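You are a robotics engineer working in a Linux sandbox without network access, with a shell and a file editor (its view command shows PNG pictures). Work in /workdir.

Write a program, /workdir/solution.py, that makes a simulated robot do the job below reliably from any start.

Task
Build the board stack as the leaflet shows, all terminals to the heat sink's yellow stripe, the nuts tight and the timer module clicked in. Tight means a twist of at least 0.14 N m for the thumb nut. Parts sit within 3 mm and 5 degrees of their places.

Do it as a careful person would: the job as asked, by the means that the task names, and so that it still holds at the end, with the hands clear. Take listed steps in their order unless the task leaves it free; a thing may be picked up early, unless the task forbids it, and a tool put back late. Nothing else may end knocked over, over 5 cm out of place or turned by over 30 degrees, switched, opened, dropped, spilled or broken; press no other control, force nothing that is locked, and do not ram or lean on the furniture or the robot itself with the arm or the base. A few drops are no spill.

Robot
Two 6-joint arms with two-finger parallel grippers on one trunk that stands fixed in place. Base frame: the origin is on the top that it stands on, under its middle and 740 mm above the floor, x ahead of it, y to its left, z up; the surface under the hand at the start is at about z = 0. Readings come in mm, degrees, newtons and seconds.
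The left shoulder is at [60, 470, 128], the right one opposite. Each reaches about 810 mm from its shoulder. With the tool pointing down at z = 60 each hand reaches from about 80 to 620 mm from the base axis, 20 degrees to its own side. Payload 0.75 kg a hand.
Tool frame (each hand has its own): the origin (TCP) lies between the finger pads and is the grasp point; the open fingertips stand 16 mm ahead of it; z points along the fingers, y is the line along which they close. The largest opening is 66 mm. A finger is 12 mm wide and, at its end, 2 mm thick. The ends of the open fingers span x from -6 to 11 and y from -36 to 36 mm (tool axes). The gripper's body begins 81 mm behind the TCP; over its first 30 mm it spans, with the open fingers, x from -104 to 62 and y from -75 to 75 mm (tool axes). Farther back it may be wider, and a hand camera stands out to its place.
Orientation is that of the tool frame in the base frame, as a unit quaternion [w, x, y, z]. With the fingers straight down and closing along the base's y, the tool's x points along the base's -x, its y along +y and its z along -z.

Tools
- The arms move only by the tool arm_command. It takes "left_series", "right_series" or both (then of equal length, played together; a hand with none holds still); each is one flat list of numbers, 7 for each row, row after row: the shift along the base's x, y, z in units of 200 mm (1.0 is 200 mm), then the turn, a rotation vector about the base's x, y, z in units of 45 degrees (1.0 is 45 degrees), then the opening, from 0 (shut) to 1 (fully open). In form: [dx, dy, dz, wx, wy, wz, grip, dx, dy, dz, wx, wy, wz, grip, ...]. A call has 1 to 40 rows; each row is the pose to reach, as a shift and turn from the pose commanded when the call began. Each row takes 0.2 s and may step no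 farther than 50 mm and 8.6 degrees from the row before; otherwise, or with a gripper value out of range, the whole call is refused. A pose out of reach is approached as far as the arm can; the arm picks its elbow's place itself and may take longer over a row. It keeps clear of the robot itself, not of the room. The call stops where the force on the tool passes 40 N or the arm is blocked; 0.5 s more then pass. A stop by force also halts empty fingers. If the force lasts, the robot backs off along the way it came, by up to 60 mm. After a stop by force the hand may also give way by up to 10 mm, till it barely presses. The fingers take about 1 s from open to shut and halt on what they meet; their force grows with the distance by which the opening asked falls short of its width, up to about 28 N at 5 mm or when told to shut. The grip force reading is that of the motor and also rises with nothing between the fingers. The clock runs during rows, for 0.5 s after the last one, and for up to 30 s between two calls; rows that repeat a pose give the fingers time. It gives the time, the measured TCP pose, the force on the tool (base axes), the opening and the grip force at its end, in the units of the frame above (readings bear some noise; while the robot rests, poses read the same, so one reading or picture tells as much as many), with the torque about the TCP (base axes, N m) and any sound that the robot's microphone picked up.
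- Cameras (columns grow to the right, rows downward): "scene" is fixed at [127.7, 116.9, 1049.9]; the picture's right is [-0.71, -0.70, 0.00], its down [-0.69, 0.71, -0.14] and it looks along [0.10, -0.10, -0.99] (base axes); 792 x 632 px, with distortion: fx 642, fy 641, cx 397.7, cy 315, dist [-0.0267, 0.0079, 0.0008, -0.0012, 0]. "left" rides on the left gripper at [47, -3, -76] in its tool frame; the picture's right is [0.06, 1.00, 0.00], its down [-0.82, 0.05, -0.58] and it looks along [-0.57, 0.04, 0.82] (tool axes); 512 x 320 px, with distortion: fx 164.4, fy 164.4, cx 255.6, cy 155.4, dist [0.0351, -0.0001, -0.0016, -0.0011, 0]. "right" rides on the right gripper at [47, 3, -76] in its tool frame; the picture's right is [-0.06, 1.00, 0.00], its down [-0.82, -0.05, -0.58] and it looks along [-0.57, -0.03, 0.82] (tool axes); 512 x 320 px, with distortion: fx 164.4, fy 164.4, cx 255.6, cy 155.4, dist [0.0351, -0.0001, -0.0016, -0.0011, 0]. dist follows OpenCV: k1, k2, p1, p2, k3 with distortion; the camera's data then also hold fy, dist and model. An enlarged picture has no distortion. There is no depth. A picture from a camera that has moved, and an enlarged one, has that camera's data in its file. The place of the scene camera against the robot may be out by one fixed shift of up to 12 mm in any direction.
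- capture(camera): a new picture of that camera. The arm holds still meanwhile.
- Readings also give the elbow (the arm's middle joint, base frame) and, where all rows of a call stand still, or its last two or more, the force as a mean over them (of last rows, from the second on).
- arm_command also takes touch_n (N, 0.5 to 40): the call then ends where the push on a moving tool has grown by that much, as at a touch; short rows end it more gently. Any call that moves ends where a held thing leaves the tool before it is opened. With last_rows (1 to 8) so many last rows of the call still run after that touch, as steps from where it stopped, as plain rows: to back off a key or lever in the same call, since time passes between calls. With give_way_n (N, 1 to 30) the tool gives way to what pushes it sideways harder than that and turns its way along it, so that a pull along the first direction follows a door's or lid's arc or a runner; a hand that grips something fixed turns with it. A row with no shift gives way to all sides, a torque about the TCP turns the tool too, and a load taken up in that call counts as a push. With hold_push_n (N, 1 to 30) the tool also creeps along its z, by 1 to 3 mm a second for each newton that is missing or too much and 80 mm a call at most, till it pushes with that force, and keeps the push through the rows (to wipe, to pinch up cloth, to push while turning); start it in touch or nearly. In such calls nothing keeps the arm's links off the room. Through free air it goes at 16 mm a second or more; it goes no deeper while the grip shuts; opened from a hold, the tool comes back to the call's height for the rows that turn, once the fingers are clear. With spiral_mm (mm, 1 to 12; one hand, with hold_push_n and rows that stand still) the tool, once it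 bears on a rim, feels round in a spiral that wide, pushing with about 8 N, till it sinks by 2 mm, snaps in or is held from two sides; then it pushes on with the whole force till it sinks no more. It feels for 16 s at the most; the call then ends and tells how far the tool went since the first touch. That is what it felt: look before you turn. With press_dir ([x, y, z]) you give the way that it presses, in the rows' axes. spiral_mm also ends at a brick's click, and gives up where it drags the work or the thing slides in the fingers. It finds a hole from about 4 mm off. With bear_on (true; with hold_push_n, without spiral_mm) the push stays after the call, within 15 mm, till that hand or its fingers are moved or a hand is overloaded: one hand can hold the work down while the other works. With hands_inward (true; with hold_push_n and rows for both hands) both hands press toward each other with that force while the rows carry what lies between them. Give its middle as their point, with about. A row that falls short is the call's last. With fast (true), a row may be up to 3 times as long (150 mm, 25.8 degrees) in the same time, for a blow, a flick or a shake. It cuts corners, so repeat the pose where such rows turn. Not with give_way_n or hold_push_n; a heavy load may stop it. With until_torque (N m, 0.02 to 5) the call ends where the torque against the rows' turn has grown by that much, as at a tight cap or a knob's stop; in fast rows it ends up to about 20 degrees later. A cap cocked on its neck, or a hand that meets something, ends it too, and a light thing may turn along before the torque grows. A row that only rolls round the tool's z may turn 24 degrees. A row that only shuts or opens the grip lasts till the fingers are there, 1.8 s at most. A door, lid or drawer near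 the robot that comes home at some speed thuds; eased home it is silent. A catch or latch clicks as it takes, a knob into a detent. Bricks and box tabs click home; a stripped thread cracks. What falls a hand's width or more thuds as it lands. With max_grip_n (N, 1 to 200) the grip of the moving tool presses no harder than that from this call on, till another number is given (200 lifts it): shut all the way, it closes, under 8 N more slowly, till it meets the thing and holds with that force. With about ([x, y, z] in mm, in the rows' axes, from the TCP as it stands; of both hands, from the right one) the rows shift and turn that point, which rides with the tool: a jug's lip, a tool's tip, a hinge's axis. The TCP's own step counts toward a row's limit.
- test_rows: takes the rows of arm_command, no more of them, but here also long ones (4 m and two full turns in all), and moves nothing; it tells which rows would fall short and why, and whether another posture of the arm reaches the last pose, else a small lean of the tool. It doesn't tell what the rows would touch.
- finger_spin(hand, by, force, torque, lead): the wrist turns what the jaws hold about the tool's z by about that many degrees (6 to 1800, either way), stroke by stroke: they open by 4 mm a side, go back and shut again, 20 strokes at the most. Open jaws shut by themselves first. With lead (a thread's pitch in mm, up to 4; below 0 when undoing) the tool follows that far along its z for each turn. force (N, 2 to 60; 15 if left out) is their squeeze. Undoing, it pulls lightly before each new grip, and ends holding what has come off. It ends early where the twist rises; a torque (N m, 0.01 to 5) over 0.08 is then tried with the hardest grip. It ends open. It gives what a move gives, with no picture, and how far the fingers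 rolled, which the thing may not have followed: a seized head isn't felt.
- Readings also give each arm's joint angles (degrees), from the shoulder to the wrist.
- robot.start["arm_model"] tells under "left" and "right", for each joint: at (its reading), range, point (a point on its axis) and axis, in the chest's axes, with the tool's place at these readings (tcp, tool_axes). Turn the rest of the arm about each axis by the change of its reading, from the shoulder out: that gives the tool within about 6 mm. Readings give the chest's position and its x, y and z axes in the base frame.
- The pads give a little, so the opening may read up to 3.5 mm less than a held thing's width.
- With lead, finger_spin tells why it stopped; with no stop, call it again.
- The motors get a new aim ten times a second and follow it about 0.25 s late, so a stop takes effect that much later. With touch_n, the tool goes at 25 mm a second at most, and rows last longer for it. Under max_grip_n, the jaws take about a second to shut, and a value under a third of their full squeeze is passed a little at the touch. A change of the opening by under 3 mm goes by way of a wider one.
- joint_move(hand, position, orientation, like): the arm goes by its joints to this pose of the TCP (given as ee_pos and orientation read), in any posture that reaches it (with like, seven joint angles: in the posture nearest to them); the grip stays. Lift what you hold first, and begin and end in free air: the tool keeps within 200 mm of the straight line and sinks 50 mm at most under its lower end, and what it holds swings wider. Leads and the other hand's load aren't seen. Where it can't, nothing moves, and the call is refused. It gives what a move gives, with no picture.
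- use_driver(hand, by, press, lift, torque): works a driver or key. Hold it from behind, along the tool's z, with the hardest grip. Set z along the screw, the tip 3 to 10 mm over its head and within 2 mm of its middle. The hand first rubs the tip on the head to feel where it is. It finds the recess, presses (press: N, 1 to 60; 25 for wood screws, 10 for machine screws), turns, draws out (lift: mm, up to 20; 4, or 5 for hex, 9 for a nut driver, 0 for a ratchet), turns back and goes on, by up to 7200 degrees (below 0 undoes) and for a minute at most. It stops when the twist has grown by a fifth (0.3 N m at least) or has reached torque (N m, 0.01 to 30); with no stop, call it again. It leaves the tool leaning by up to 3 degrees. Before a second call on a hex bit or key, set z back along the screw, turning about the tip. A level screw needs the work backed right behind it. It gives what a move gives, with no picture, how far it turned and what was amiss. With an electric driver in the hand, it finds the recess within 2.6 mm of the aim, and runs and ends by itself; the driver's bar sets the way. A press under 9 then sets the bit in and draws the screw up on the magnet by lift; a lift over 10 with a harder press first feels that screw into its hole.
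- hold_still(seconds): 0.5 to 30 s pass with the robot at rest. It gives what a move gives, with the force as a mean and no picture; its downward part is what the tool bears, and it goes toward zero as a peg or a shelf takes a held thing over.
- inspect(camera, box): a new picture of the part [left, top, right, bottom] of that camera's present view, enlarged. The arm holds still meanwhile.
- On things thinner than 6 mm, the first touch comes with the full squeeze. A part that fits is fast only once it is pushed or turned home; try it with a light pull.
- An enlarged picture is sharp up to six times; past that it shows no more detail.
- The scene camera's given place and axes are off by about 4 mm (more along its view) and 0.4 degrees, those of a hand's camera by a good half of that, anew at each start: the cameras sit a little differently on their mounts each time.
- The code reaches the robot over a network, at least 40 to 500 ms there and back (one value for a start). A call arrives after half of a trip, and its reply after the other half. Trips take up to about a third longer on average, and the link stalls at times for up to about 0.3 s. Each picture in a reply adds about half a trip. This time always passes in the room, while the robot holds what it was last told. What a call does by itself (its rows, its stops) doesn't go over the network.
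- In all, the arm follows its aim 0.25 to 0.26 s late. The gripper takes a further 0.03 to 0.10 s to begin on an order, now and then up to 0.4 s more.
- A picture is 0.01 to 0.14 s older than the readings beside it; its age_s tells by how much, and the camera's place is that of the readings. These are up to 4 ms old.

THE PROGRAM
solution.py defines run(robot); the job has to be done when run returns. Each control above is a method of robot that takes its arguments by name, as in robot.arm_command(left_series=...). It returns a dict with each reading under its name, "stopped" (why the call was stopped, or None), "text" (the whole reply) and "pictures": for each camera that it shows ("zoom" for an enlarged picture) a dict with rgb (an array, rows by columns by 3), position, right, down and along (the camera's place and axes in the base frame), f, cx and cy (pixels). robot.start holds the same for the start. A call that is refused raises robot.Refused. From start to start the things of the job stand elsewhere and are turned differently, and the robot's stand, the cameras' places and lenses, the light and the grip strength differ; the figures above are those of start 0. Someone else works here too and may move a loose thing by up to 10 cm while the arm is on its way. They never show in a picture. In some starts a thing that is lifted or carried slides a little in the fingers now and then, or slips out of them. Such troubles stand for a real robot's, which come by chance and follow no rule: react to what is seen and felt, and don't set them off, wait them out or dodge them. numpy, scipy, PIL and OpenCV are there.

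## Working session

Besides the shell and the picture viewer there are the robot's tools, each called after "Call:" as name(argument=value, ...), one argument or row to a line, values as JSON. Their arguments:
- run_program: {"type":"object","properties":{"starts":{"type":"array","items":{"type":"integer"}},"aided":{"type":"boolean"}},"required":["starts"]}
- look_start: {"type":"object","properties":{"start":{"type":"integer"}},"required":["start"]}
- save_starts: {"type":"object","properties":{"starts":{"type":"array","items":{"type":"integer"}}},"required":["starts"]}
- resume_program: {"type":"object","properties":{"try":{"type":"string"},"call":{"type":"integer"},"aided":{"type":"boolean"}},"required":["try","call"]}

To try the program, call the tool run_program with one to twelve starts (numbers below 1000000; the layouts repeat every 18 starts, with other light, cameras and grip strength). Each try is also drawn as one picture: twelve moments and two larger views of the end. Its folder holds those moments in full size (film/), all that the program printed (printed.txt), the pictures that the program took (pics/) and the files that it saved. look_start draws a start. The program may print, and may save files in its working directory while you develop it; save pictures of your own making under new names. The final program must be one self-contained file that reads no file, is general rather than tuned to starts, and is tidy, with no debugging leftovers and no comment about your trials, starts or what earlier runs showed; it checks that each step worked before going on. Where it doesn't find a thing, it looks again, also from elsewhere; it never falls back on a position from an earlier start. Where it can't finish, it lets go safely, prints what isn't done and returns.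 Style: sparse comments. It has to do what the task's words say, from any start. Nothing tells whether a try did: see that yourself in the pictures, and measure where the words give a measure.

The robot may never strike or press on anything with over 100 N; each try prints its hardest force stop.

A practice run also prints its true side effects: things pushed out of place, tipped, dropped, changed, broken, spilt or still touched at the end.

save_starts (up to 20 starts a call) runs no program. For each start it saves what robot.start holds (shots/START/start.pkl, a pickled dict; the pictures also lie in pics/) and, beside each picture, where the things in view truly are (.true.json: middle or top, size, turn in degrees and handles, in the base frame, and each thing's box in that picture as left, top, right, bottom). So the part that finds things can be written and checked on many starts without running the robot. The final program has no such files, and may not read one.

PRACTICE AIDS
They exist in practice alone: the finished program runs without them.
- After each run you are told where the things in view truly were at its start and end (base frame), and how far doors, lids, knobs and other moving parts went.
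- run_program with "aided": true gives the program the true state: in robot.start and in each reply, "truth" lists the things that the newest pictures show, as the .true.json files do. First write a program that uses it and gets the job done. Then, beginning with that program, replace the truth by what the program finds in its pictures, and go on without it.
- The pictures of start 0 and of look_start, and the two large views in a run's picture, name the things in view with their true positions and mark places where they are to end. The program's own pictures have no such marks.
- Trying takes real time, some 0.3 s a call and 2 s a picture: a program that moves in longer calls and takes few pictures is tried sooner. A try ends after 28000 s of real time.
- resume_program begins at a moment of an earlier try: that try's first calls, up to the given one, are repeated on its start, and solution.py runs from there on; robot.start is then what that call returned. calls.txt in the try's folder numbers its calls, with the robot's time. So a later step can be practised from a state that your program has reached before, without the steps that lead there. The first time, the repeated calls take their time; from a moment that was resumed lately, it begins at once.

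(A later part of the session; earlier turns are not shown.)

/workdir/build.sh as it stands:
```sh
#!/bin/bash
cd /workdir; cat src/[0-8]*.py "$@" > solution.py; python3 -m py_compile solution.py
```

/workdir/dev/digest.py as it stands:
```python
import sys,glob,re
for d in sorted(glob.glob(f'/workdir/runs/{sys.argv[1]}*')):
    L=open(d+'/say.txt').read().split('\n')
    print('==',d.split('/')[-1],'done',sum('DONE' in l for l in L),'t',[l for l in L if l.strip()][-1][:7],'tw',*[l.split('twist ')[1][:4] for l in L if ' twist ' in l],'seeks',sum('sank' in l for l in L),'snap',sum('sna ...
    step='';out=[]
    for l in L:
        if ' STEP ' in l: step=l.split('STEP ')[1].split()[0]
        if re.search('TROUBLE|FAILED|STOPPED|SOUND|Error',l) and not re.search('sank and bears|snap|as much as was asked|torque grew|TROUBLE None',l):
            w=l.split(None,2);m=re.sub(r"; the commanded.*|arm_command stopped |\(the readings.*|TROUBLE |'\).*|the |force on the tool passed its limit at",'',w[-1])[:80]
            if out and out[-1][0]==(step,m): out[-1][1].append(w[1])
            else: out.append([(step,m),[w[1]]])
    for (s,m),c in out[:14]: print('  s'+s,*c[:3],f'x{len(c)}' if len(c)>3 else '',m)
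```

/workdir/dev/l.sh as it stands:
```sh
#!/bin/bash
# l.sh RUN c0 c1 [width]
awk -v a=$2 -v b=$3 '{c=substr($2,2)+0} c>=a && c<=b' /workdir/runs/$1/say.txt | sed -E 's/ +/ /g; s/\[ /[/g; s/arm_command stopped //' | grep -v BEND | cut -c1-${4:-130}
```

Call:
run_program(
  starts=[117,100,101,102,103,104,105,112,108,109,113,111],
  aided=true,
)

```text
start 117: the program ran to its end; ended at 499 s after 342 calls; force stops 0; side effects: none; picture: runs/045_start117/film.png
truly, at the start (base frame, mm): stacking board middle [447.0, 313.0, 16.0], turned -100.0 degrees; stacking board middle [124.0, 309.0, 17.0], turned -177.0 degrees; stacking board middle [277.0, 288.0, 23.0], turned 77.0 degrees; spacer middle [385.0, 103.0, 6.0], turned -180.0 degrees; spacer middle [218.0, 17.0, 12.0], turned -160.0 degrees; spacer middle [487.0, -327.0, 12.0], turned -136.0 degrees; spacer middle [469.0, -140.0, 12.0], turned 30.0 degrees; spacer middle [175.0, -227.0, 12.0], turned 30.0 degrees; spacer middle [239.0, -34.0, 12.0], turned -100.0 degrees; spacer middle [477.0, -32.0, 12.0], turned 90.0 degrees; spacer middle [399.0, -135.0, 12.0], turned 161.0 degrees; thumb nut middle [231.0, -388.0, 7.0], turned -118.0 degrees; thumb nut middle [497.0, -95.0, 7.0], turned -135.0 degrees; thumb nut middle [430.0, 5.0, 7.0], turned -150.0 degrees; thumb nut middle [172.0, -181.0, 7.0], turned -13.0 degrees; timer module middle [169.0, 25.0, 14.0], turned 175.0 degrees
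truly, at the end (base frame, mm): stacking board middle [358.0, -10.0, 41.0], turned -90.0 degrees; stacking board middle [359.0, -9.0, 68.0], turned -90.0 degrees; stacking board middle [359.0, -10.0, 94.0], turned -90.0 degrees; spacer middle [335.0, 54.0, 46.0], turned 53.0 degrees; spacer middle [381.0, -72.0, 46.0], turned -105.0 degrees; spacer middle [381.0, -73.0, 73.0], turned 41.0 degrees; spacer middle [337.0, -73.0, 46.0], turned 19.0 degrees; spacer middle [336.0, -73.0, 73.0], turned 105.0 degrees; spacer middle [336.0, 53.0, 73.0], turned -82.0 degrees; thumb nut middle [231.0, -388.0, 7.0], turned -118.0 degrees; thumb nut middle [497.0, -95.0, 7.0], turned -135.0 degrees; thumb nut middle [430.0, 5.0, 7.0], turned -150.0 degrees; thumb nut middle [172.0, -181.0, 7.0], turned -13.0 degrees; timer module middle [169.0, 25.0, 14.0], turned 175.0 degrees; board rest middle [284.0, 279.0, 7.0], turned -102.0 degrees; peg plate middle [361.0, -260.0, 7.0], turned -90.0 degrees
FAILED Lost('dev: all recovered') 6

start 100: the program ran to its end; ended at 831 s after 507 calls; force stops 0; side effects: none; picture: runs/045_start100/film.png
truly, at the start (base frame, mm): stacking board middle [397.0, 383.0, 19.0], turned 29.0 degrees; stacking board middle [124.0, 262.0, 17.0], turned -149.0 degrees; stacking board middle [299.0, 289.0, 23.0], turned -73.0 degrees; spacer middle [263.0, -254.0, 12.0], turned -91.0 degrees; spacer middle [263.0, -53.0, 12.0], turned -69.0 degrees; spacer middle [476.0, -313.0, 12.0], turned 74.0 degrees; spacer middle [116.0, -116.0, 12.0], turned 128.0 degrees; spacer middle [379.0, 114.0, 12.0], turned -26.0 degrees; spacer middle [386.0, 170.0, 12.0], turned 59.0 degrees; spacer middle [268.0, -393.0, 12.0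], turned 149.0 degrees; spacer middle [108.0, -291.0, 12.0], turned -67.0 degrees; thumb nut middle [182.0, -129.0, 7.0], turned 86.0 degrees; thumb nut middle [453.0, -48.0, 7.0], turned -118.0 degrees; thumb nut middle [163.0, -290.0, 7.0], turned -125.0 degrees; thumb nut middle [484.0, -429.0, 7.0], turned -37.0 degrees; timer module middle [157.0, -12.0, 14.0], turned 128.0 degrees
truly, at the end (base frame, mm): stacking board middle [358.0, -10.0, 41.0], turned -91.0 degrees; stacking board middle [358.0, -10.0, 68.0], turned -90.0 degrees; stacking board middle [358.0, -9.0, 94.0], turned -90.0 degrees; spacer middle [379.0, -72.0, 73.0], turned -77.0 degrees; spacer middle [336.0, 53.0, 46.0], turned -56.0 degrees; spacer middle [336.0, 54.0, 73.0], turned 157.0 degrees; spacer middle [380.0, 53.0, 73.0], turned -23.0 degrees; spacer middle [380.0, 53.0, 46.0], turned 11.0 degrees; spacer middle [335.0, -72.0, 46.0], turned 178.0 degrees; spacer middle [335.0, -72.0, 73.0], turned -88.0 degrees; thumb nut middle [182.0, -129.0, 7.0], turned 86.0 degrees; thumb nut middle [453.0, -48.0, 7.0], turned -118.0 degrees; thumb nut middle [163.0, -290.0, 7.0], turned -125.0 degrees; thumb nut middle [381.0, 53.0, 94.0], turned -164.0 degrees; timer module middle [157.0, -12.0, 14.0], turned 128.0 degrees; board rest middle [299.0, 289.0, 7.0], turned -73.0 degrees
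FAILED Lost('dev: all recovered') 5

start 101: the program ran to its end; ended at 744 s after 472 calls; force stops 0; side effects: none; picture: runs/045_start101/film.png
truly, at the start (base frame, mm): stacking board middle [472.0, 370.0, 9.0], turned 165.0 degrees; stacking board middle [183.0, 230.0, 18.0], turned -22.0 degrees; stacking board middle [410.0, 183.0, 9.0], turned 17.0 degrees; spacer middle [460.0, 11.0, 12.0], turned -92.0 degrees; spacer middle [520.0, -298.0, 12.0], turned 71.0 degrees; spacer middle [486.0, -304.0, 12.0], turned -170.0 degrees; spacer middle [188.0, -218.0, 12.0], turned 152.0 degrees; spacer middle [467.0, -87.0, 12.0], turned -160.0 degrees; spacer middle [495.0, -118.0, 12.0], turned -160.0 degrees; spacer middle [163.0, -339.0, 12.0], turned -32.0 degrees; spacer middle [463.0, -232.0, 12.0], turned 133.0 degrees; thumb nut middle [261.0, -225.0, 7.0], turned 14.0 degrees; thumb nut middle [477.0, -24.0, 7.0], turned -164.0 degrees; thumb nut middle [192.0, -284.0, 7.0], turned -34.0 degrees; thumb nut middle [183.0, -149.0, 7.0], turned -90.0 degrees; timer module middle [427.0, -45.0, 14.0], turned -125.0 degrees
truly, at the end (base frame, mm): stacking board middle [359.0, -11.0, 41.0], turned -90.0 degrees; stacking board middle [358.0, -11.0, 68.0], turned -90.0 degrees; stacking board middle [410.0, 183.0, 9.0], turned 17.0 degrees; spacer middle [360.0, 45.0, 73.0], turned -88.0 degrees; spacer middle [380.0, -74.0, 73.0], turned 117.0 degrees; spacer middle [336.0, 52.0, 73.0], turned -95.0 degrees; spacer middle [336.0, 52.0, 46.0], turned -160.0 degrees; spacer middle [337.0, -74.0, 46.0], turned -143.0 degrees; spacer middle [381.0, 52.0, 73.0], turned -130.0 degrees; spacer middle [380.0, -73.0, 46.0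], turned -33.0 degrees; thumb nut middle [261.0, -225.0, 7.0], turned 14.0 degrees; thumb nut middle [477.0, -24.0, 7.0], turned -164.0 degrees; thumb nut middle [192.0, -284.0, 7.0], turned -34.0 degrees; thumb nut middle [183.0, -149.0, 7.0], turned -90.0 degrees; timer module middle [427.0, -45.0, 14.0], turned -125.0 degrees; board rest middle [353.0, 277.0, 7.0], turned -89.0 degrees
FAILED Lost('dev limit') 7

start 102: the program ran to its end; ended at 702 s after 454 calls; force stops 0; side effects: none; picture: runs/045_start102/film.png
truly, at the start (base frame, mm): stacking board middle [299.0, 345.0, 19.0], turned -106.0 degrees; stacking board middle [6.0, 241.0, 16.0], turned 151.0 degrees; stacking board middle [207.0, 274.0, 23.0], turned -93.0 degrees; spacer middle [382.0, -45.0, 12.0], turned -132.0 degrees; spacer middle [352.0, 137.0, 12.0], turned -53.0 degrees; spacer middle [126.0, 30.0, 12.0], turned -12.0 degrees; spacer middle [146.0, -240.0, 12.0], turned 52.0 degrees; spacer middle [387.0, 30.0, 12.0], turned -103.0 degrees; spacer middle [278.0, -201.0, 18.0], turned -143.0 degrees; spacer middle [324.0, -237.0, 18.0], turned 3.0 degrees; spacer middle [376.0, -182.0, 12.0], turned -132.0 degrees; thumb nut middle [151.0, -171.0, 7.0], turned 40.0 degrees; thumb nut middle [12.0, -148.0, 7.0], turned 146.0 degrees; thumb nut middle [72.0, -299.0, 7.0], turned 177.0 degrees; thumb nut middle [286.0, -439.0, 7.0], turned 57.0 degrees; timer module middle [375.0, -225.0, 14.0], turned -103.0 degrees
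truly, at the end (base frame, mm): stacking board middle [257.0, -9.0, 41.0], turned -91.0 degrees; stacking board middle [258.0, -11.0, 68.0], turned -91.0 degrees; stacking board middle [257.0, -10.0, 94.0], turned -91.0 degrees; spacer middle [236.0, -72.0, 73.0], turned -127.0 degrees; spacer middle [280.0, 53.0, 46.0], turned -69.0 degrees; spacer middle [236.0, 53.0, 46.0], turned 1.0 degrees; spacer middle [279.0, -73.0, 73.0], turned 39.0 degrees; spacer middle [280.0, 53.0, 73.0], turned -91.0 degrees; spacer middle [236.0, 53.0, 73.0], turned -126.0 degrees; spacer middle [235.0, -72.0, 46.0], turned 33.0 degrees; spacer middle [279.0, -73.0, 46.0], turned -117.0 degrees; thumb nut middle [281.0, 53.0, 94.0], turned -164.0 degrees; thumb nut middle [12.0, -148.0, 7.0], turned 146.0 degrees; thumb nut middle [72.0, -299.0, 7.0], turned 177.0 degrees; thumb nut middle [286.0, -439.0, 7.0], turned 57.0 degrees; timer module middle [431.0, -305.0, 14.0], turned -101.0 degrees
FAILED Lost('dev: all recovered') 5

start 103: the program ran to its end; ended at 796 s after 440 calls; force stops 0; side effects: none; picture: runs/045_start103/film.png
truly, at the start (base frame, mm): stacking board middle [266.0, 337.0, 23.0], turned -4.0 degrees; stacking board middle [48.0, 310.0, 23.0], turned -70.0 degrees; stacking board middle [150.0, 285.0, 23.0], turned -83.0 degrees; spacer middle [227.0, -128.0, 6.0], turned 6.0 degrees; spacer middle [224.0, -300.0, 18.0], turned 75.0 degrees; spacer middle [382.0, -158.0, 12.0], turned 29.0 degrees; spacer middle [282.0, -204.0, 18.0], turned 88.0 degrees; spacer middle [285.0, 148.0, 12.0], turned 168.0 degrees; spacer middle [164.0, -114.0, 12.0], turned 71.0 degrees; spacer middle [371.0, -369.0, 12.0], turned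 -81.0 degrees; spacer middle [394.0, 19.0, 12.0], turned -134.0 degrees; thumb nut middle [74.0, -356.0, 7.0], turned -133.0 degrees; thumb nut middle [139.0, -78.0, 7.0], turned -84.0 degrees; thumb nut middle [59.0, -138.0, 7.0], turned -94.0 degrees; thumb nut middle [353.0, -7.0, 7.0], turned -93.0 degrees; timer module middle [444.0, -367.0, 14.0], turned 11.0 degrees
truly, at the end (base frame, mm): stacking board middle [259.0, -11.0, 41.0], turned -90.0 degrees; stacking board middle [258.0, -10.0, 68.0], turned -90.0 degrees; stacking board middle [258.0, -11.0, 94.0], turned -90.0 degrees; spacer middle [280.0, -73.0, 46.0], turned -171.0 degrees; spacer middle [280.0, -73.0, 73.0], turned 82.0 degrees; spacer middle [237.0, 52.0, 46.0], turned 55.0 degrees; spacer middle [237.0, -73.0, 46.0], turned 99.0 degrees; spacer middle [280.0, 53.0, 46.0], turned 169.0 degrees; spacer middle [236.0, -74.0, 73.0], turned 51.0 degrees; spacer middle [237.0, 53.0, 73.0], turned -24.0 degrees; spacer middle [281.0, 52.0, 73.0], turned -149.0 degrees; thumb nut middle [74.0, -356.0, 7.0], turned -133.0 degrees; thumb nut middle [281.0, 53.0, 94.0], turned -26.0 degrees; thumb nut middle [59.0, -138.0, 7.0], turned -94.0 degrees; thumb nut middle [353.0, -7.0, 7.0], turned -93.0 degrees; timer module middle [444.0, -367.0, 14.0], turned 11.0 degrees
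FAILED Lost('dev: all recovered') 5

start 104: the program ran to its end; ended at 707 s after 386 calls; force stops 0; side effects: none; picture: runs/045_start104/film.png
truly, at the start (base frame, mm): stacking board middle [331.0, 346.0, 21.0], turned -30.0 degrees; stacking board middle [30.0, 287.0, 18.0], turned -32.0 degrees; stacking board middle [195.0, 320.0, 23.0], turned -94.0 degrees; spacer middle [298.0, -74.0, 18.0], turned 72.0 degrees; spacer middle [108.0, -60.0, 12.0], turned 157.0 degrees; spacer middle [80.0, 28.0, 12.0], turned 142.0 degrees; spacer middle [377.0, -85.0, 12.0], turned 146.0 degrees; spacer middle [397.0, -135.0, 12.0], turned -158.0 degrees; spacer middle [138.0, -249.0, 12.0], turned 55.0 degrees; spacer middle [253.0, -126.0, 18.0], turned 62.0 degrees; spacer middle [328.0, -111.0, 18.0], turned 48.0 degrees; thumb nut middle [260.0, 224.0, 7.0], turned -52.0 degrees; thumb nut middle [160.0, -307.0, 7.0], turned 149.0 degrees; thumb nut middle [107.0, -156.0, 7.0], turned 70.0 degrees; thumb nut middle [380.0, 1.0, 7.0], turned -21.0 degrees; timer module middle [164.0, 93.0, 14.0], turned -176.0 degrees
truly, at the end (base frame, mm): stacking board middle [259.0, 89.0, 41.0], turned -90.0 degrees; stacking board middle [259.0, 89.0, 68.0], turned -90.0 degrees; stacking board middle [195.0, 320.0, 23.0], turned -94.0 degrees; spacer middle [236.0, 26.0, 46.0], turned 91.0 degrees; spacer middle [237.0, 152.0, 46.0], turned 172.0 degrees; spacer middle [281.0, 152.0, 46.0], turned 171.0 degrees; spacer middle [236.0, 153.0, 73.0], turned -171.0 degrees; spacer middle [252.0, 61.0, 40.0], turned 4.0 degrees; spacer middle [281.0, 27.0, 73.0], turned 68.0 degrees; spacer middle [281.0, 152.0, 73.0], turned 71.0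 degrees; spacer middle [280.0, 27.0, 46.0], turned 73.0 degrees; thumb nut middle [260.0, 224.0, 7.0], turned -52.0 degrees; thumb nut middle [160.0, -307.0, 7.0], turned 149.0 degrees; thumb nut middle [107.0, -156.0, 7.0], turned 70.0 degrees; thumb nut middle [380.0, 1.0, 7.0], turned -21.0 degrees; timer module middle [164.0, 93.0, 14.0], turned -176.0 degrees
FAILED Lost('dev: all recovered') 8

start 105: the program ran to its end; ended at 743 s after 438 calls; force stops 0; side effects: none; picture: runs/045_start105/film.png
truly, at the start (base frame, mm): stacking board middle [370.0, 250.0, 23.0], turned 62.0 degrees; stacking board middle [93.0, 301.0, 17.0], turned 10.0 degrees; stacking board middle [254.0, 234.0, 19.0], turned -118.0 degrees; spacer middle [422.0, 54.0, 12.0], turned 111.0 degrees; spacer middle [337.0, -90.0, 12.0], turned -135.0 degrees; spacer middle [425.0, -309.0, 12.0], turned 23.0 degrees; spacer middle [218.0, 42.0, 12.0], turned -169.0 degrees; spacer middle [436.0, -139.0, 12.0], turned -149.0 degrees; spacer middle [395.0, 119.0, 12.0], turned 21.0 degrees; spacer middle [428.0, -341.0, 12.0], turned -26.0 degrees; spacer middle [228.0, -56.0, 12.0], turned 149.0 degrees; thumb nut middle [476.0, -302.0, 7.0], turned 151.0 degrees; thumb nut middle [215.0, 93.0, 7.0], turned 161.0 degrees; thumb nut middle [438.0, -184.0, 7.0], turned 169.0 degrees; thumb nut middle [530.0, -183.0, 7.0], turned 41.0 degrees; timer module middle [402.0, -37.0, 14.0], turned 76.0 degrees
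truly, at the end (base frame, mm): stacking board middle [309.0, 39.0, 41.0], turned -90.0 degrees; stacking board middle [308.0, 39.0, 68.0], turned -90.0 degrees; stacking board middle [254.0, 234.0, 19.0], turned -118.0 degrees; spacer middle [317.0, 45.0, 83.0], turned 169.0 degrees; spacer middle [286.0, -23.0, 46.0], turned -135.0 degrees; spacer middle [331.0, 102.0, 73.0], turned 157.0 degrees; spacer middle [330.0, 102.0, 46.0], turned -154.0 degrees; spacer middle [436.0, -139.0, 12.0], turned -149.0 degrees; spacer middle [287.0, 102.0, 46.0], turned 7.0 degrees; spacer middle [307.0, 87.0, 67.0], turned 101.0 degrees; spacer middle [331.0, -24.0, 46.0], turned 149.0 degrees; thumb nut middle [476.0, -302.0, 7.0], turned 151.0 degrees; thumb nut middle [215.0, 93.0, 7.0], turned 161.0 degrees; thumb nut middle [438.0, -184.0, 7.0], turned 169.0 degrees; thumb nut middle [530.0, -183.0, 7.0], turned 41.0 degrees; timer module middle [402.0, -37.0, 14.0], turned 76.0 degrees
FAILED Mistake('the spacer was not where it was expected') 9

start 112: the program ran to its end; ended at 831 s after 477 calls; force stops 0; side effects: stack spacer2 is still touched; picture: runs/045_start112/film.png
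truly, at the start (base frame, mm): stacking board middle [276.0, 308.0, 17.0], turned -104.0 degrees; stacking board middle [4.0, 173.0, 20.0], turned 59.0 degrees; stacking board middle [130.0, 248.0, 23.0], turned -86.0 degrees; spacer middle [54.0, -125.0, 12.0], turned 175.0 degrees; spacer middle [195.0, -370.0, 12.0], turned -148.0 degrees; spacer middle [135.0, -195.0, 12.0], turned 28.0 degrees; spacer middle [291.0, -52.0, 12.0], turned 27.0 degrees; spacer middle [74.0, -70.0, 12.0], turned 6.0 degrees; spacer middle [94.0, 5.0, 12.0], turned 41.0 degrees; spacer middle [134.0, 67.0, 12.0], turned 42.0 degrees; thumb nut middle [199.0, 163.0, 7.0], turned -164.0 degrees; thumb nut middle [93.0, -123.0, 7.0], turned 53.0 degrees; thumb nut middle [228.0, -249.0, 13.0], turned -133.0 degrees; thumb nut middle [432.0, -245.0, 7.0], turned 105.0 degrees; timer module middle [67.0, -334.0, 14.0], turned -111.0 degrees; leaflet middle [454.0, 27.0, 133.0], turned -95.0 degrees
truly, at the end (base frame, mm): stacking board middle [209.0, -9.0, 41.0], turned -90.0 degrees; stacking board middle [209.0, -10.0, 68.0], turned -90.0 degrees; stacking board middle [130.0, 248.0, 23.0], turned -86.0 degrees; spacer middle [187.0, -73.0, 46.0], turned 160.0 degrees; spacer middle [188.0, -73.0, 176.0], turned -26.0 degrees; spacer middle [231.0, -73.0, 73.0], turned -67.0 degrees; spacer middle [186.0, 54.0, 73.0], turned 27.0 degrees; spacer middle [230.0, 54.0, 73.0], turned -95.0 degrees; spacer middle [231.0, -73.0, 46.0], turned -11.0 degrees; thumb nut middle [93.0, -123.0, 7.0], turned 53.0 degrees; thumb nut middle [228.0, -249.0, 13.0], turned -133.0 degrees; thumb nut middle [432.0, -245.0, 7.0], turned 105.0 degrees; timer module middle [67.0, -334.0, 14.0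], turned -111.0 degrees; heat sink middle [208.0, -9.0, 49.0], turned -90.0 degrees; peg plate middle [240.0, -225.0, 7.0], turned -89.0 degrees; leaflet middle [454.0, 27.0, 133.0], turned -95.0 degrees
FAILED Lost('dev limit') 7

start 108: the program ran to its end; ended at 716 s after 435 calls; force stops 0; side effects: none; picture: runs/045_start108/film.png
truly, at the start (base frame, mm): stacking board middle [469.0, 210.0, 9.0], turned 67.0 degrees; stacking board middle [200.0, 294.0, 18.0], turned -139.0 degrees; stacking board middle [340.0, 395.0, 23.0], turned -82.0 degrees; spacer middle [476.0, 83.0, 12.0], turned 100.0 degrees; spacer middle [402.0, -106.0, 18.0], turned -164.0 degrees; spacer middle [448.0, -39.0, 12.0], turned 73.0 degrees; spacer middle [412.0, -40.0, 12.0], turned -56.0 degrees; spacer middle [235.0, 135.0, 12.0], turned -120.0 degrees; spacer middle [297.0, -331.0, 12.0], turned 4.0 degrees; spacer middle [480.0, -119.0, 12.0], turned -28.0 degrees; spacer middle [465.0, 37.0, 12.0], turned -177.0 degrees; thumb nut middle [260.0, -68.0, 7.0], turned 131.0 degrees; thumb nut middle [223.0, -265.0, 7.0], turned 155.0 degrees; thumb nut middle [319.0, -278.0, 7.0], turned -76.0 degrees; thumb nut middle [256.0, 87.0, 7.0], turned 101.0 degrees; timer module middle [255.0, 181.0, 14.0], turned 4.0 degrees
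truly, at the end (base frame, mm): stacking board middle [358.0, 91.0, 41.0], turned -90.0 degrees; stacking board middle [358.0, 90.0, 68.0], turned -90.0 degrees; stacking board middle [358.0, 90.0, 94.0], turned -91.0 degrees; spacer middle [336.0, 153.0, 46.0], turned 121.0 degrees; spacer middle [336.0, 28.0, 46.0], turned -145.0 degrees; spacer middle [336.0, 28.0, 73.0], turned 82.0 degrees; spacer middle [337.0, 153.0, 73.0], turned -58.0 degrees; spacer middle [380.0, 153.0, 46.0], turned -106.0 degrees; spacer middle [380.0, 27.0, 46.0], turned 20.0 degrees; spacer middle [379.0, 27.0, 73.0], turned -12.0 degrees; spacer middle [380.0, 153.0, 73.0], turned -176.0 degrees; thumb nut middle [260.0, -68.0, 7.0], turned 131.0 degrees; thumb nut middle [223.0, -265.0, 7.0], turned 155.0 degrees; thumb nut middle [319.0, -278.0, 7.0], turned -76.0 degrees; thumb nut middle [381.0, 153.0, 94.0], turned 140.0 degrees; timer module middle [255.0, 181.0, 14.0], turned 4.0 degrees
FAILED Lost('dev: all recovered') 5

start 109: the program ran to its end; ended at 747 s after 473 calls; force stops 0; side effects: none; picture: runs/045_start109/film.png
truly, at the start (base frame, mm): stacking board middle [345.0, 257.0, 21.0], turned -178.0 degrees; stacking board middle [76.0, 220.0, 17.0], turned -79.0 degrees; stacking board middle [205.0, 266.0, 23.0], turned -74.0 degrees; spacer middle [385.0, 94.0, 12.0], turned 170.0 degrees; spacer middle [375.0, -271.0, 12.0], turned -124.0 degrees; spacer middle [300.0, -172.0, 18.0], turned -144.0 degrees; spacer middle [84.0, -272.0, 12.0], turned 125.0 degrees; spacer middle [386.0, -20.0, 12.0], turned -61.0 degrees; spacer middle [348.0, -115.0, 12.0], turned 159.0 degrees; spacer middle [80.0, -20.0, 12.0], turned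 -71.0 degrees; spacer middle [420.0, -209.0, 12.0], turned -56.0 degrees; thumb nut middle [115.0, -223.0, 7.0], turned 24.0 degrees; thumb nut middle [340.0, -41.0, 7.0], turned -38.0 degrees; thumb nut middle [399.0, -152.0, 7.0], turned 44.0 degrees; thumb nut middle [384.0, -90.0, 7.0], turned 118.0 degrees; timer module middle [141.0, 34.0, 14.0], turned -162.0 degrees
truly, at the end (base frame, mm): stacking board middle [258.0, 41.0, 41.0], turned -90.0 degrees; stacking board middle [257.0, 40.0, 68.0], turned -90.0 degrees; stacking board middle [205.0, 266.0, 23.0], turned -74.0 degrees; spacer middle [236.0, 104.0, 46.0], turned 154.0 degrees; spacer middle [236.0, -22.0, 46.0], turned -80.0 degrees; spacer middle [280.0, -23.0, 46.0], turned -133.0 degrees; spacer middle [236.0, 103.0, 73.0], turned 17.0 degrees; spacer middle [280.0, 104.0, 73.0], turned 24.0 degrees; spacer middle [30.0, -50.0, 6.0], turned 66.0 degrees; spacer middle [280.0, -23.0, 73.0], turned -25.0 degrees; thumb nut middle [115.0, -223.0, 7.0], turned 24.0 degrees; thumb nut middle [340.0, -41.0, 7.0], turned -38.0 degrees; thumb nut middle [399.0, -152.0, 7.0], turned 44.0 degrees; thumb nut middle [384.0, -90.0, 7.0], turned 118.0 degrees; timer module middle [141.0, 34.0, 14.0], turned -162.0 degrees; peg plate middle [261.0, -210.0, 7.0], turned -90.0 degrees
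FAILED Lost('dev limit') 7

start 113: the program ran to its end; ended at 553 s after 348 calls; force stops 0; side effects: none; picture: runs/045_start113/film.png
truly, at the start (base frame, mm): stacking board middle [382.0, 298.0, 19.0], turned 4.0 degrees; stacking board middle [82.0, 279.0, 18.0], turned 174.0 degrees; stacking board middle [252.0, 265.0, 23.0], turned -104.0 degrees; spacer middle [147.0, -358.0, 12.0], turned -112.0 degrees; spacer middle [269.0, -103.0, 6.0], turned 1.0 degrees; spacer middle [413.0, -72.0, 12.0], turned -35.0 degrees; spacer middle [113.0, -142.0, 12.0], turned -137.0 degrees; spacer middle [393.0, 11.0, 12.0], turned -5.0 degrees; spacer middle [402.0, 163.0, 12.0], turned 164.0 degrees; spacer middle [420.0, 109.0, 12.0], turned 104.0 degrees; spacer middle [272.0, -175.0, 18.0], turned -130.0 degrees; thumb nut middle [462.0, -224.0, 7.0], turned 121.0 degrees; thumb nut middle [198.0, -164.0, 7.0], turned 109.0 degrees; thumb nut middle [180.0, -241.0, 7.0], turned -38.0 degrees; thumb nut middle [187.0, -89.0, 7.0], turned -28.0 degrees; timer module middle [341.0, -340.0, 14.0], turned 118.0 degrees
truly, at the end (base frame, mm): stacking board middle [307.0, 41.0, 41.0], turned -90.0 degrees; stacking board middle [309.0, 41.0, 68.0], turned -90.0 degrees; stacking board middle [252.0, 265.0, 23.0], turned -104.0 degrees; spacer middle [330.0, -22.0, 46.0], turned 113.0 degrees; spacer middle [286.0, 104.0, 73.0], turned -6.0 degrees; spacer middle [413.0, -72.0, 12.0], turned -35.0 degrees; spacer middle [113.0, -142.0, 12.0], turned -137.0 degrees; spacer middle [331.0, 104.0, 73.0], turned 8.0 degrees; spacer middle [330.0, 103.0, 46.0], turned 157.0 degrees; spacer middle [286.0, 104.0, 46.0], turned 106.0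 degrees; spacer middle [286.0, -23.0, 46.0], turned -131.0 degrees; thumb nut middle [462.0, -224.0, 7.0], turned 121.0 degrees; thumb nut middle [198.0, -164.0, 7.0], turned 109.0 degrees; thumb nut middle [180.0, -241.0, 7.0], turned -38.0 degrees; thumb nut middle [187.0, -89.0, 7.0], turned -28.0 degrees; timer module middle [341.0, -340.0, 14.0], turned 118.0 degrees
FAILED Lost('dev: all recovered') 9

start 111: the program ran to its end; ended at 548 s after 372 calls; force stops 0; side effects: none; picture: runs/045_start111/film.png
truly, at the start (base frame, mm): stacking board middle [242.0, 297.0, 21.0], turned -161.0 degrees; stacking board middle [21.0, 256.0, 18.0], turned 169.0 degrees; stacking board middle [35.0, 126.0, 9.0], turned -9.0 degrees; spacer middle [106.0, 45.0, 12.0], turned -77.0 degrees; spacer middle [272.0, -306.0, 18.0], turned -128.0 degrees; spacer middle [-75.0, -162.0, 12.0], turned -9.0 degrees; spacer middle [330.0, -408.0, 12.0], turned 95.0 degrees; spacer middle [472.0, -217.0, 12.0], turned -177.0 degrees; spacer middle [319.0, -47.0, 12.0], turned -15.0 degrees; spacer middle [420.0, -284.0, 12.0], turned 180.0 degrees; spacer middle [371.0, -324.0, 12.0], turned -176.0 degrees; thumb nut middle [17.0, -201.0, 7.0], turned -57.0 degrees; thumb nut middle [345.0, -164.0, 7.0], turned -106.0 degrees; thumb nut middle [234.0, -153.0, 7.0], turned 92.0 degrees; thumb nut middle [131.0, -128.0, 7.0], turned -123.0 degrees; timer module middle [313.0, 16.0, 14.0], turned 121.0 degrees
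truly, at the end (base frame, mm): stacking board middle [208.0, -10.0, 41.0], turned -90.0 degrees; stacking board middle [209.0, -10.0, 68.0], turned -90.0 degrees; stacking board middle [35.0, 126.0, 9.0], turned -9.0 degrees; spacer middle [185.0, 54.0, 73.0], turned -81.0 degrees; spacer middle [230.0, 53.0, 73.0], turned -54.0 degrees; spacer middle [186.0, -73.0, 46.0], turned 152.0 degrees; spacer middle [472.0, -217.0, 12.0], turned -177.0 degrees; spacer middle [231.0, -72.0, 73.0], turned 9.0 degrees; spacer middle [185.0, 53.0, 46.0], turned -38.0 degrees; spacer middle [230.0, -72.0, 46.0], turned -52.0 degrees; thumb nut middle [17.0, -201.0, 7.0], turned -57.0 degrees; thumb nut middle [345.0, -164.0, 7.0], turned -106.0 degrees; thumb nut middle [234.0, -153.0, 7.0], turned 92.0 degrees; thumb nut middle [131.0, -128.0, 7.0], turned -123.0 degrees; timer module middle [313.0, 16.0, 14.0], turned 121.0 degrees; peg plate middle [203.0, -287.0, 7.0], turned -100.0 degrees
FAILED Lost('dev: all recovered') 8
```

```bash
cd /workdir; python3 dev/digest.py 045 | grep -v "all recovered\|SOUND" | sed 's/was not where it was expected/../' | cut -c1-110; for r in 104 101 105; do echo == $r; grep SABOT runs/045_start$r/say.txt | cut -c1-60; done
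```

```text
== 045_start100 done 12 t  830.8  tw 0.18 seeks 0 snap 0
  s2 c85  Trouble('fingers missed spacer
  s5 c171  STOPPED in row 9 (left hand): held thing left tool
  s5 c171  Slip('green board has fallen
  s7 c233 c237 c241  Mistake('spacer ..
  s11 c373 c394  Slip('thumb nut has fallen
== 045_start101 done 9 t  744.4  tw seeks 0 snap 0
  s6 c184  Slip('spacer has fallen
  s7 c236 c242 c247  Mistake('spacer ..
  s7 c264  Slip('spacer has fallen
  s7 c300  Mistake('spacer ..
  s9 c470  FAILED Lost('dev limit
== 045_start102 done 12 t  702.3  tw 0.26 seeks 3 snap 0
  s11 c352 c376  Slip('thumb nut has fallen
== 045_start103 done 12 t  796.4  tw 0.19 seeks 2 snap 0
  s3 c107  Mistake('spacer ..
  s7 c204  Mistake('spacer ..
  s11 c314 c339  Slip('thumb nut has fallen
== 045_start104 done 9 t  706.4  tw seeks 3 snap 0
  s2 c90  Slip('spacer has fallen
  s3 c149  Slip('spacer has fallen
  s3 c171  Mistake('spacer ..
  s5 c230  Slip('green board has fallen
  s6 c265 c269  Mistake('spacer ..
  s7 c304  Slip('spacer has fallen
  s8 c352  Slip('spacer has fallen
== 045_start105 done 7 t  742.6  tw seeks 0 snap 0
  s0 c42  Slip('tan board has fallen
  s2 c124  Mistake('spacer ..
  s5 c203 c223  Slip('green board has fallen
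  s6 c294  Mistake('spacer ..
  s6 c306  Slip('spacer has fallen
  s6 c331  Mistake('spacer ..
  s7 c368  Slip('spacer has fallen
  s7 c387  Trouble('fingers did not get round spacer
  s7 c402 c413 c428  Trouble('arm was stopped on its way
  s7 c435  FAILED Mistake('spacer ..
== 045_start108 done 12 t  716.4  tw 0.25 seeks 1 snap 0
  s10 c276  STOPPED in row 4 (left hand): held thing left tool
  s10 c276  Slip('blue board has fallen
  s10 c293  STOPPED in row 5 (left hand): held thing left tool
  s10 c293  Slip('blue board has fallen
  s11 c338 c360  Slip('thumb nut has fallen
== 045_start109 done 9 t  747.4  tw seeks 2 snap 0
  s0 c40  STOPPED in row 8 (left hand): held thing left tool
  s0 c40  Slip('tan board has fallen
  s6 c196  Mistake('spacer ..
  s6 c208  Slip('spacer has fallen
  s7 c247  STOPPED short ["row 3 (row 3: arm would meet robot's body; short by 3.0 mm and 0
  s7 c247  Trouble('arm was stopped on its way
  s7 c262  Slip('spacer has fallen
  s7 c278  STOPPED short ["row 2 (row 2: arm would meet robot's body; short by 10.0 mm and 
  s7 c278  Trouble('arm was stopped on its way
  s8 c309  Mistake('spacer ..
  s8 c314  STOPPED short ["row 2 (row 2: arm would meet robot's body; short by 7.0 mm and 1
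  s8 c314  Trouble('arm was stopped on its way
  s8 c321  STOPPED short ["row 4 (row 4: arm would meet robot's body; short by 3.0 mm and 0
  s8 c321  Trouble('arm was stopped on its way
== 045_start111 done 9 t  547.5  tw seeks 1 snap 0
  s2 c87  Slip('spacer has fallen
  s3 c152  Slip('spacer has fallen
  s5 c228  Slip('green board has fallen
  s7 c294  Slip('spacer has fallen
  s8 c340  Slip('spacer has fallen
== 045_start112 done 9 t  831.0  tw seeks 1 snap 0
  s6 c208  Slip('spacer has fallen
  s6 c226  Mistake('spacer ..
  s7 c262  Slip('spacer has fallen
  s9 c331  STOPPED short ["row 31 (row 31: arm would meet robot's body; short by 4.0 mm and
  s9 c331  Trouble('arm was stopped on its way
  s9 c340  STOPPED short ["row 18 (row 18: arm would meet robot's body; short by 4.0 mm and
  s9 c351  STOPPED short ["row 31 (row 31: arm would meet robot's body; short by 4.0 mm and
  s9 c351  Trouble('arm was stopped on its way
  s9 c360  STOPPED short ["row 18 (row 18: arm would meet robot's body; short by 3.0 mm and
  s9 c371  STOPPED short ["row 32 (row 32: arm would meet robot's body; short by 6.0 mm and
  s9 c371  Trouble('arm was stopped on its way
  s9 c380  STOPPED short ["row 19 (row 19: arm would meet robot's body; short by 7.0 mm and
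  s9 c469  STOPPED short ["row 31 (row 31: arm would meet robot's body; short by 5.0 mm and
  s9 c469  Trouble('arm was stopped on its way
== 045_start113 done 8 t  553.2  tw seeks 2 snap 0
  s0 c54  Slip('tan board has fallen
  s5 c189 c209  Slip('green board has fallen
  s6 c269  Slip('spacer has fallen
  s7 c313  Slip('spacer has fallen
== 045_start117 done 11 t  498.8  tw seeks 0 snap 0
  s6 c176  Slip('spacer has fallen
  s7 c221  Slip('spacer has fallen
  s10 c312  Slip('blue board has fallen
== 104
 168.8 c88 SABOTAGE spacer [ 15.88 -48.66  -0.  ]
 265.9 c147 SABOTAGE spacer [-18.32  48.34  -0.  ]
 413.8 c228 SABOTAGE green board [8.96 3.55 0.  ]
 548.1 c302 SABOTAGE spacer [ 13.78 -42.33  -0.  ]
 639.2 c350 SABOTAGE spacer [-16.51  48.91  -0.  ]
== 101
 297.5 c182 SABOTAGE spacer [-11.89 -28.2   -0.  ]
 424.6 c262 SABOTAGE spacer [ 25.6  -13.28  -0.  ]
== 105
  64.7 c40 SABOTAGE tan board [14.66  6.61  0.  ]
 321.1 c201 SABOTAGE green board [-7.31  6.27  0.  ]
 351.0 c221 SABOTAGE green board [ 8.06 -6.98  0.  ]
 497.1 c304 SABOTAGE spacer [-12.97 -45.18  -0.  ]
 599.0 c366 SABOTAGE spacer [ 19.19 -12.06  -0.  ]
```

```bash
cd /workdir && dev/l.sh 045_start112 320 345 170
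```

```text
 531.7 c321 grip 66.00 -> 65.60 0.10
 531.7 c321 move left [314. 86. 70.] [-0.2 2.86 -5.49 0.43 0.01 -0.55]
 531.7 c322 saw spa[329. 72.]
 531.7 c322 fit_part spacer 0.83 65 [329.6 71.1 4.8] yaw -34.6 tilt 90.6 TRUTH spacer [335.0, 72.0, 6.0] yaw 47.0 tilt 90
 531.7 c322 examined [329.6 71.1 4.9] yaw -44.6 tilt 90.9 0.83/65 TRUTH spacer [335.0, 72.0, 6.0] yaw 47.0 tilt 90
 531.7 c322 plan spacer [330. 71. 5.] left 15.37 leans 25 65 [171. -73. 81.]
 535.0 c323 grip 28.00 -> 27.70 0.10
 536.3 c324 move left [323. 77. 43.] [0.98 1.39 -2.19 -0.15 -0.17 -0.26]
 538.8 c325 settle [-0. 1. -3.7 -0.2 -0. 0.2] elbow 99
 538.8 c326 saw spa[330. 71.]
 538.8 c326 examined [329.8 70.9 5. ] yaw -44.8 tilt 90.8 0.92/49 TRUTH spacer [335.0, 72.0, 6.0] yaw 47.0 tilt 90
 540.6 c327 glide [-2. 2.7 -2.1 0.3 0.1 -0.1] F [-0.1, 0.5, 5.0] gap 27.60
 543.1 c328 settle [-0. 1.2 -0.8 0.1 -0.1 -0.3] elbow 100
 544.4 c329 grip 0.00 -> 10.80 28.00
 546.0 c330 glide [-1.5 -0.3 -5.8 -0.1 0.4 0.1] F [0.5, -1.4, -3.7] gap 10.80
 552.9 c331 STOPPED short ["row 31 (row 31: the arm would meet the robot's body; short by 4.0 mm and 3.0 degrees)"]
 552.9 c331 TROUBLE Trouble('the arm was stopped on its way') 
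 555.7 c333 glide [0.1 -0.2 -3.9 0.2 -0.3 0.1] F [-0.5, 0.3, -1.5] gap 10.80
 563.0 c334 move left [323. 78. 45.] [-1.67 1.5 -6.66 0.51 1.14 -0.57]
 563.0 c335 held [4.55 0.13 13.5 ] tilt 64.80 z 27.91 0.95/35 0.95/35 0.97/37 0.52/32 0.50/30 
 566.2 c336 settle [0.4 0.1 -2.8 0.4 0.1 0. ] elbow 99
 567.8 c337 glide [0.4 -0.8 0.8 0.4 0. -0.1] F [-2.9, 3.2, 15.0] gap 10.80
 568.8 c338 grip 24.80 -> 23.30 0.00
 570.1 c339 glide [1.5 -2.4 -5.4 0.3 0.3 0.1] F [0.0, -1.4, -3.8] gap 24.60
 574.4 c340 STOPPED short ["row 18 (row 18: the arm would meet the robot's body; short by 4.0 mm and 5.0 degrees)"]
 574.4 c340 plan spacer [330. 70. 5.] left 17.07 leans 25 65 [171. -73. 81.]
 581.5 c342 grip 66.00 -> 66.00 0.10
 581.5 c342 move left [315. 84. 69.] [0.97 -0.36 -6.7 0.82 1.03 -0.33]
 581.5 c343 saw spa[330. 70.]
 581.5 c343 examined [330. 70.3 5.1] yaw -19.5 tilt 90.5 1.00/58 TRUTH spacer [336.0, 71.0, 6.0] yaw 47.0 tilt 90
 581.5 c343 plan spacer [330. 70. 5.] left 15.32 leans 25 65 [171. -73. 81.]
 583.4 c344 grip 28.00 -> 27.60 0.00
 584.6 c345 move left [324. 76. 43.] [1.99 -0.05 -2.98 0.14 -0.03 -0.26]
```

```bash
cd /workdir && ./build.sh; python3 dev/lint.py; wc -l solution.py; diff -r tmp/src_042 src | wc -l
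```

```text
unused globals ['run']
unused attrs ['__lt__']
unknown attrs ['FIRM', 'LIGHT', 'LOOSE', 'REACH']
long lines 0
2371 solution.py
173
```

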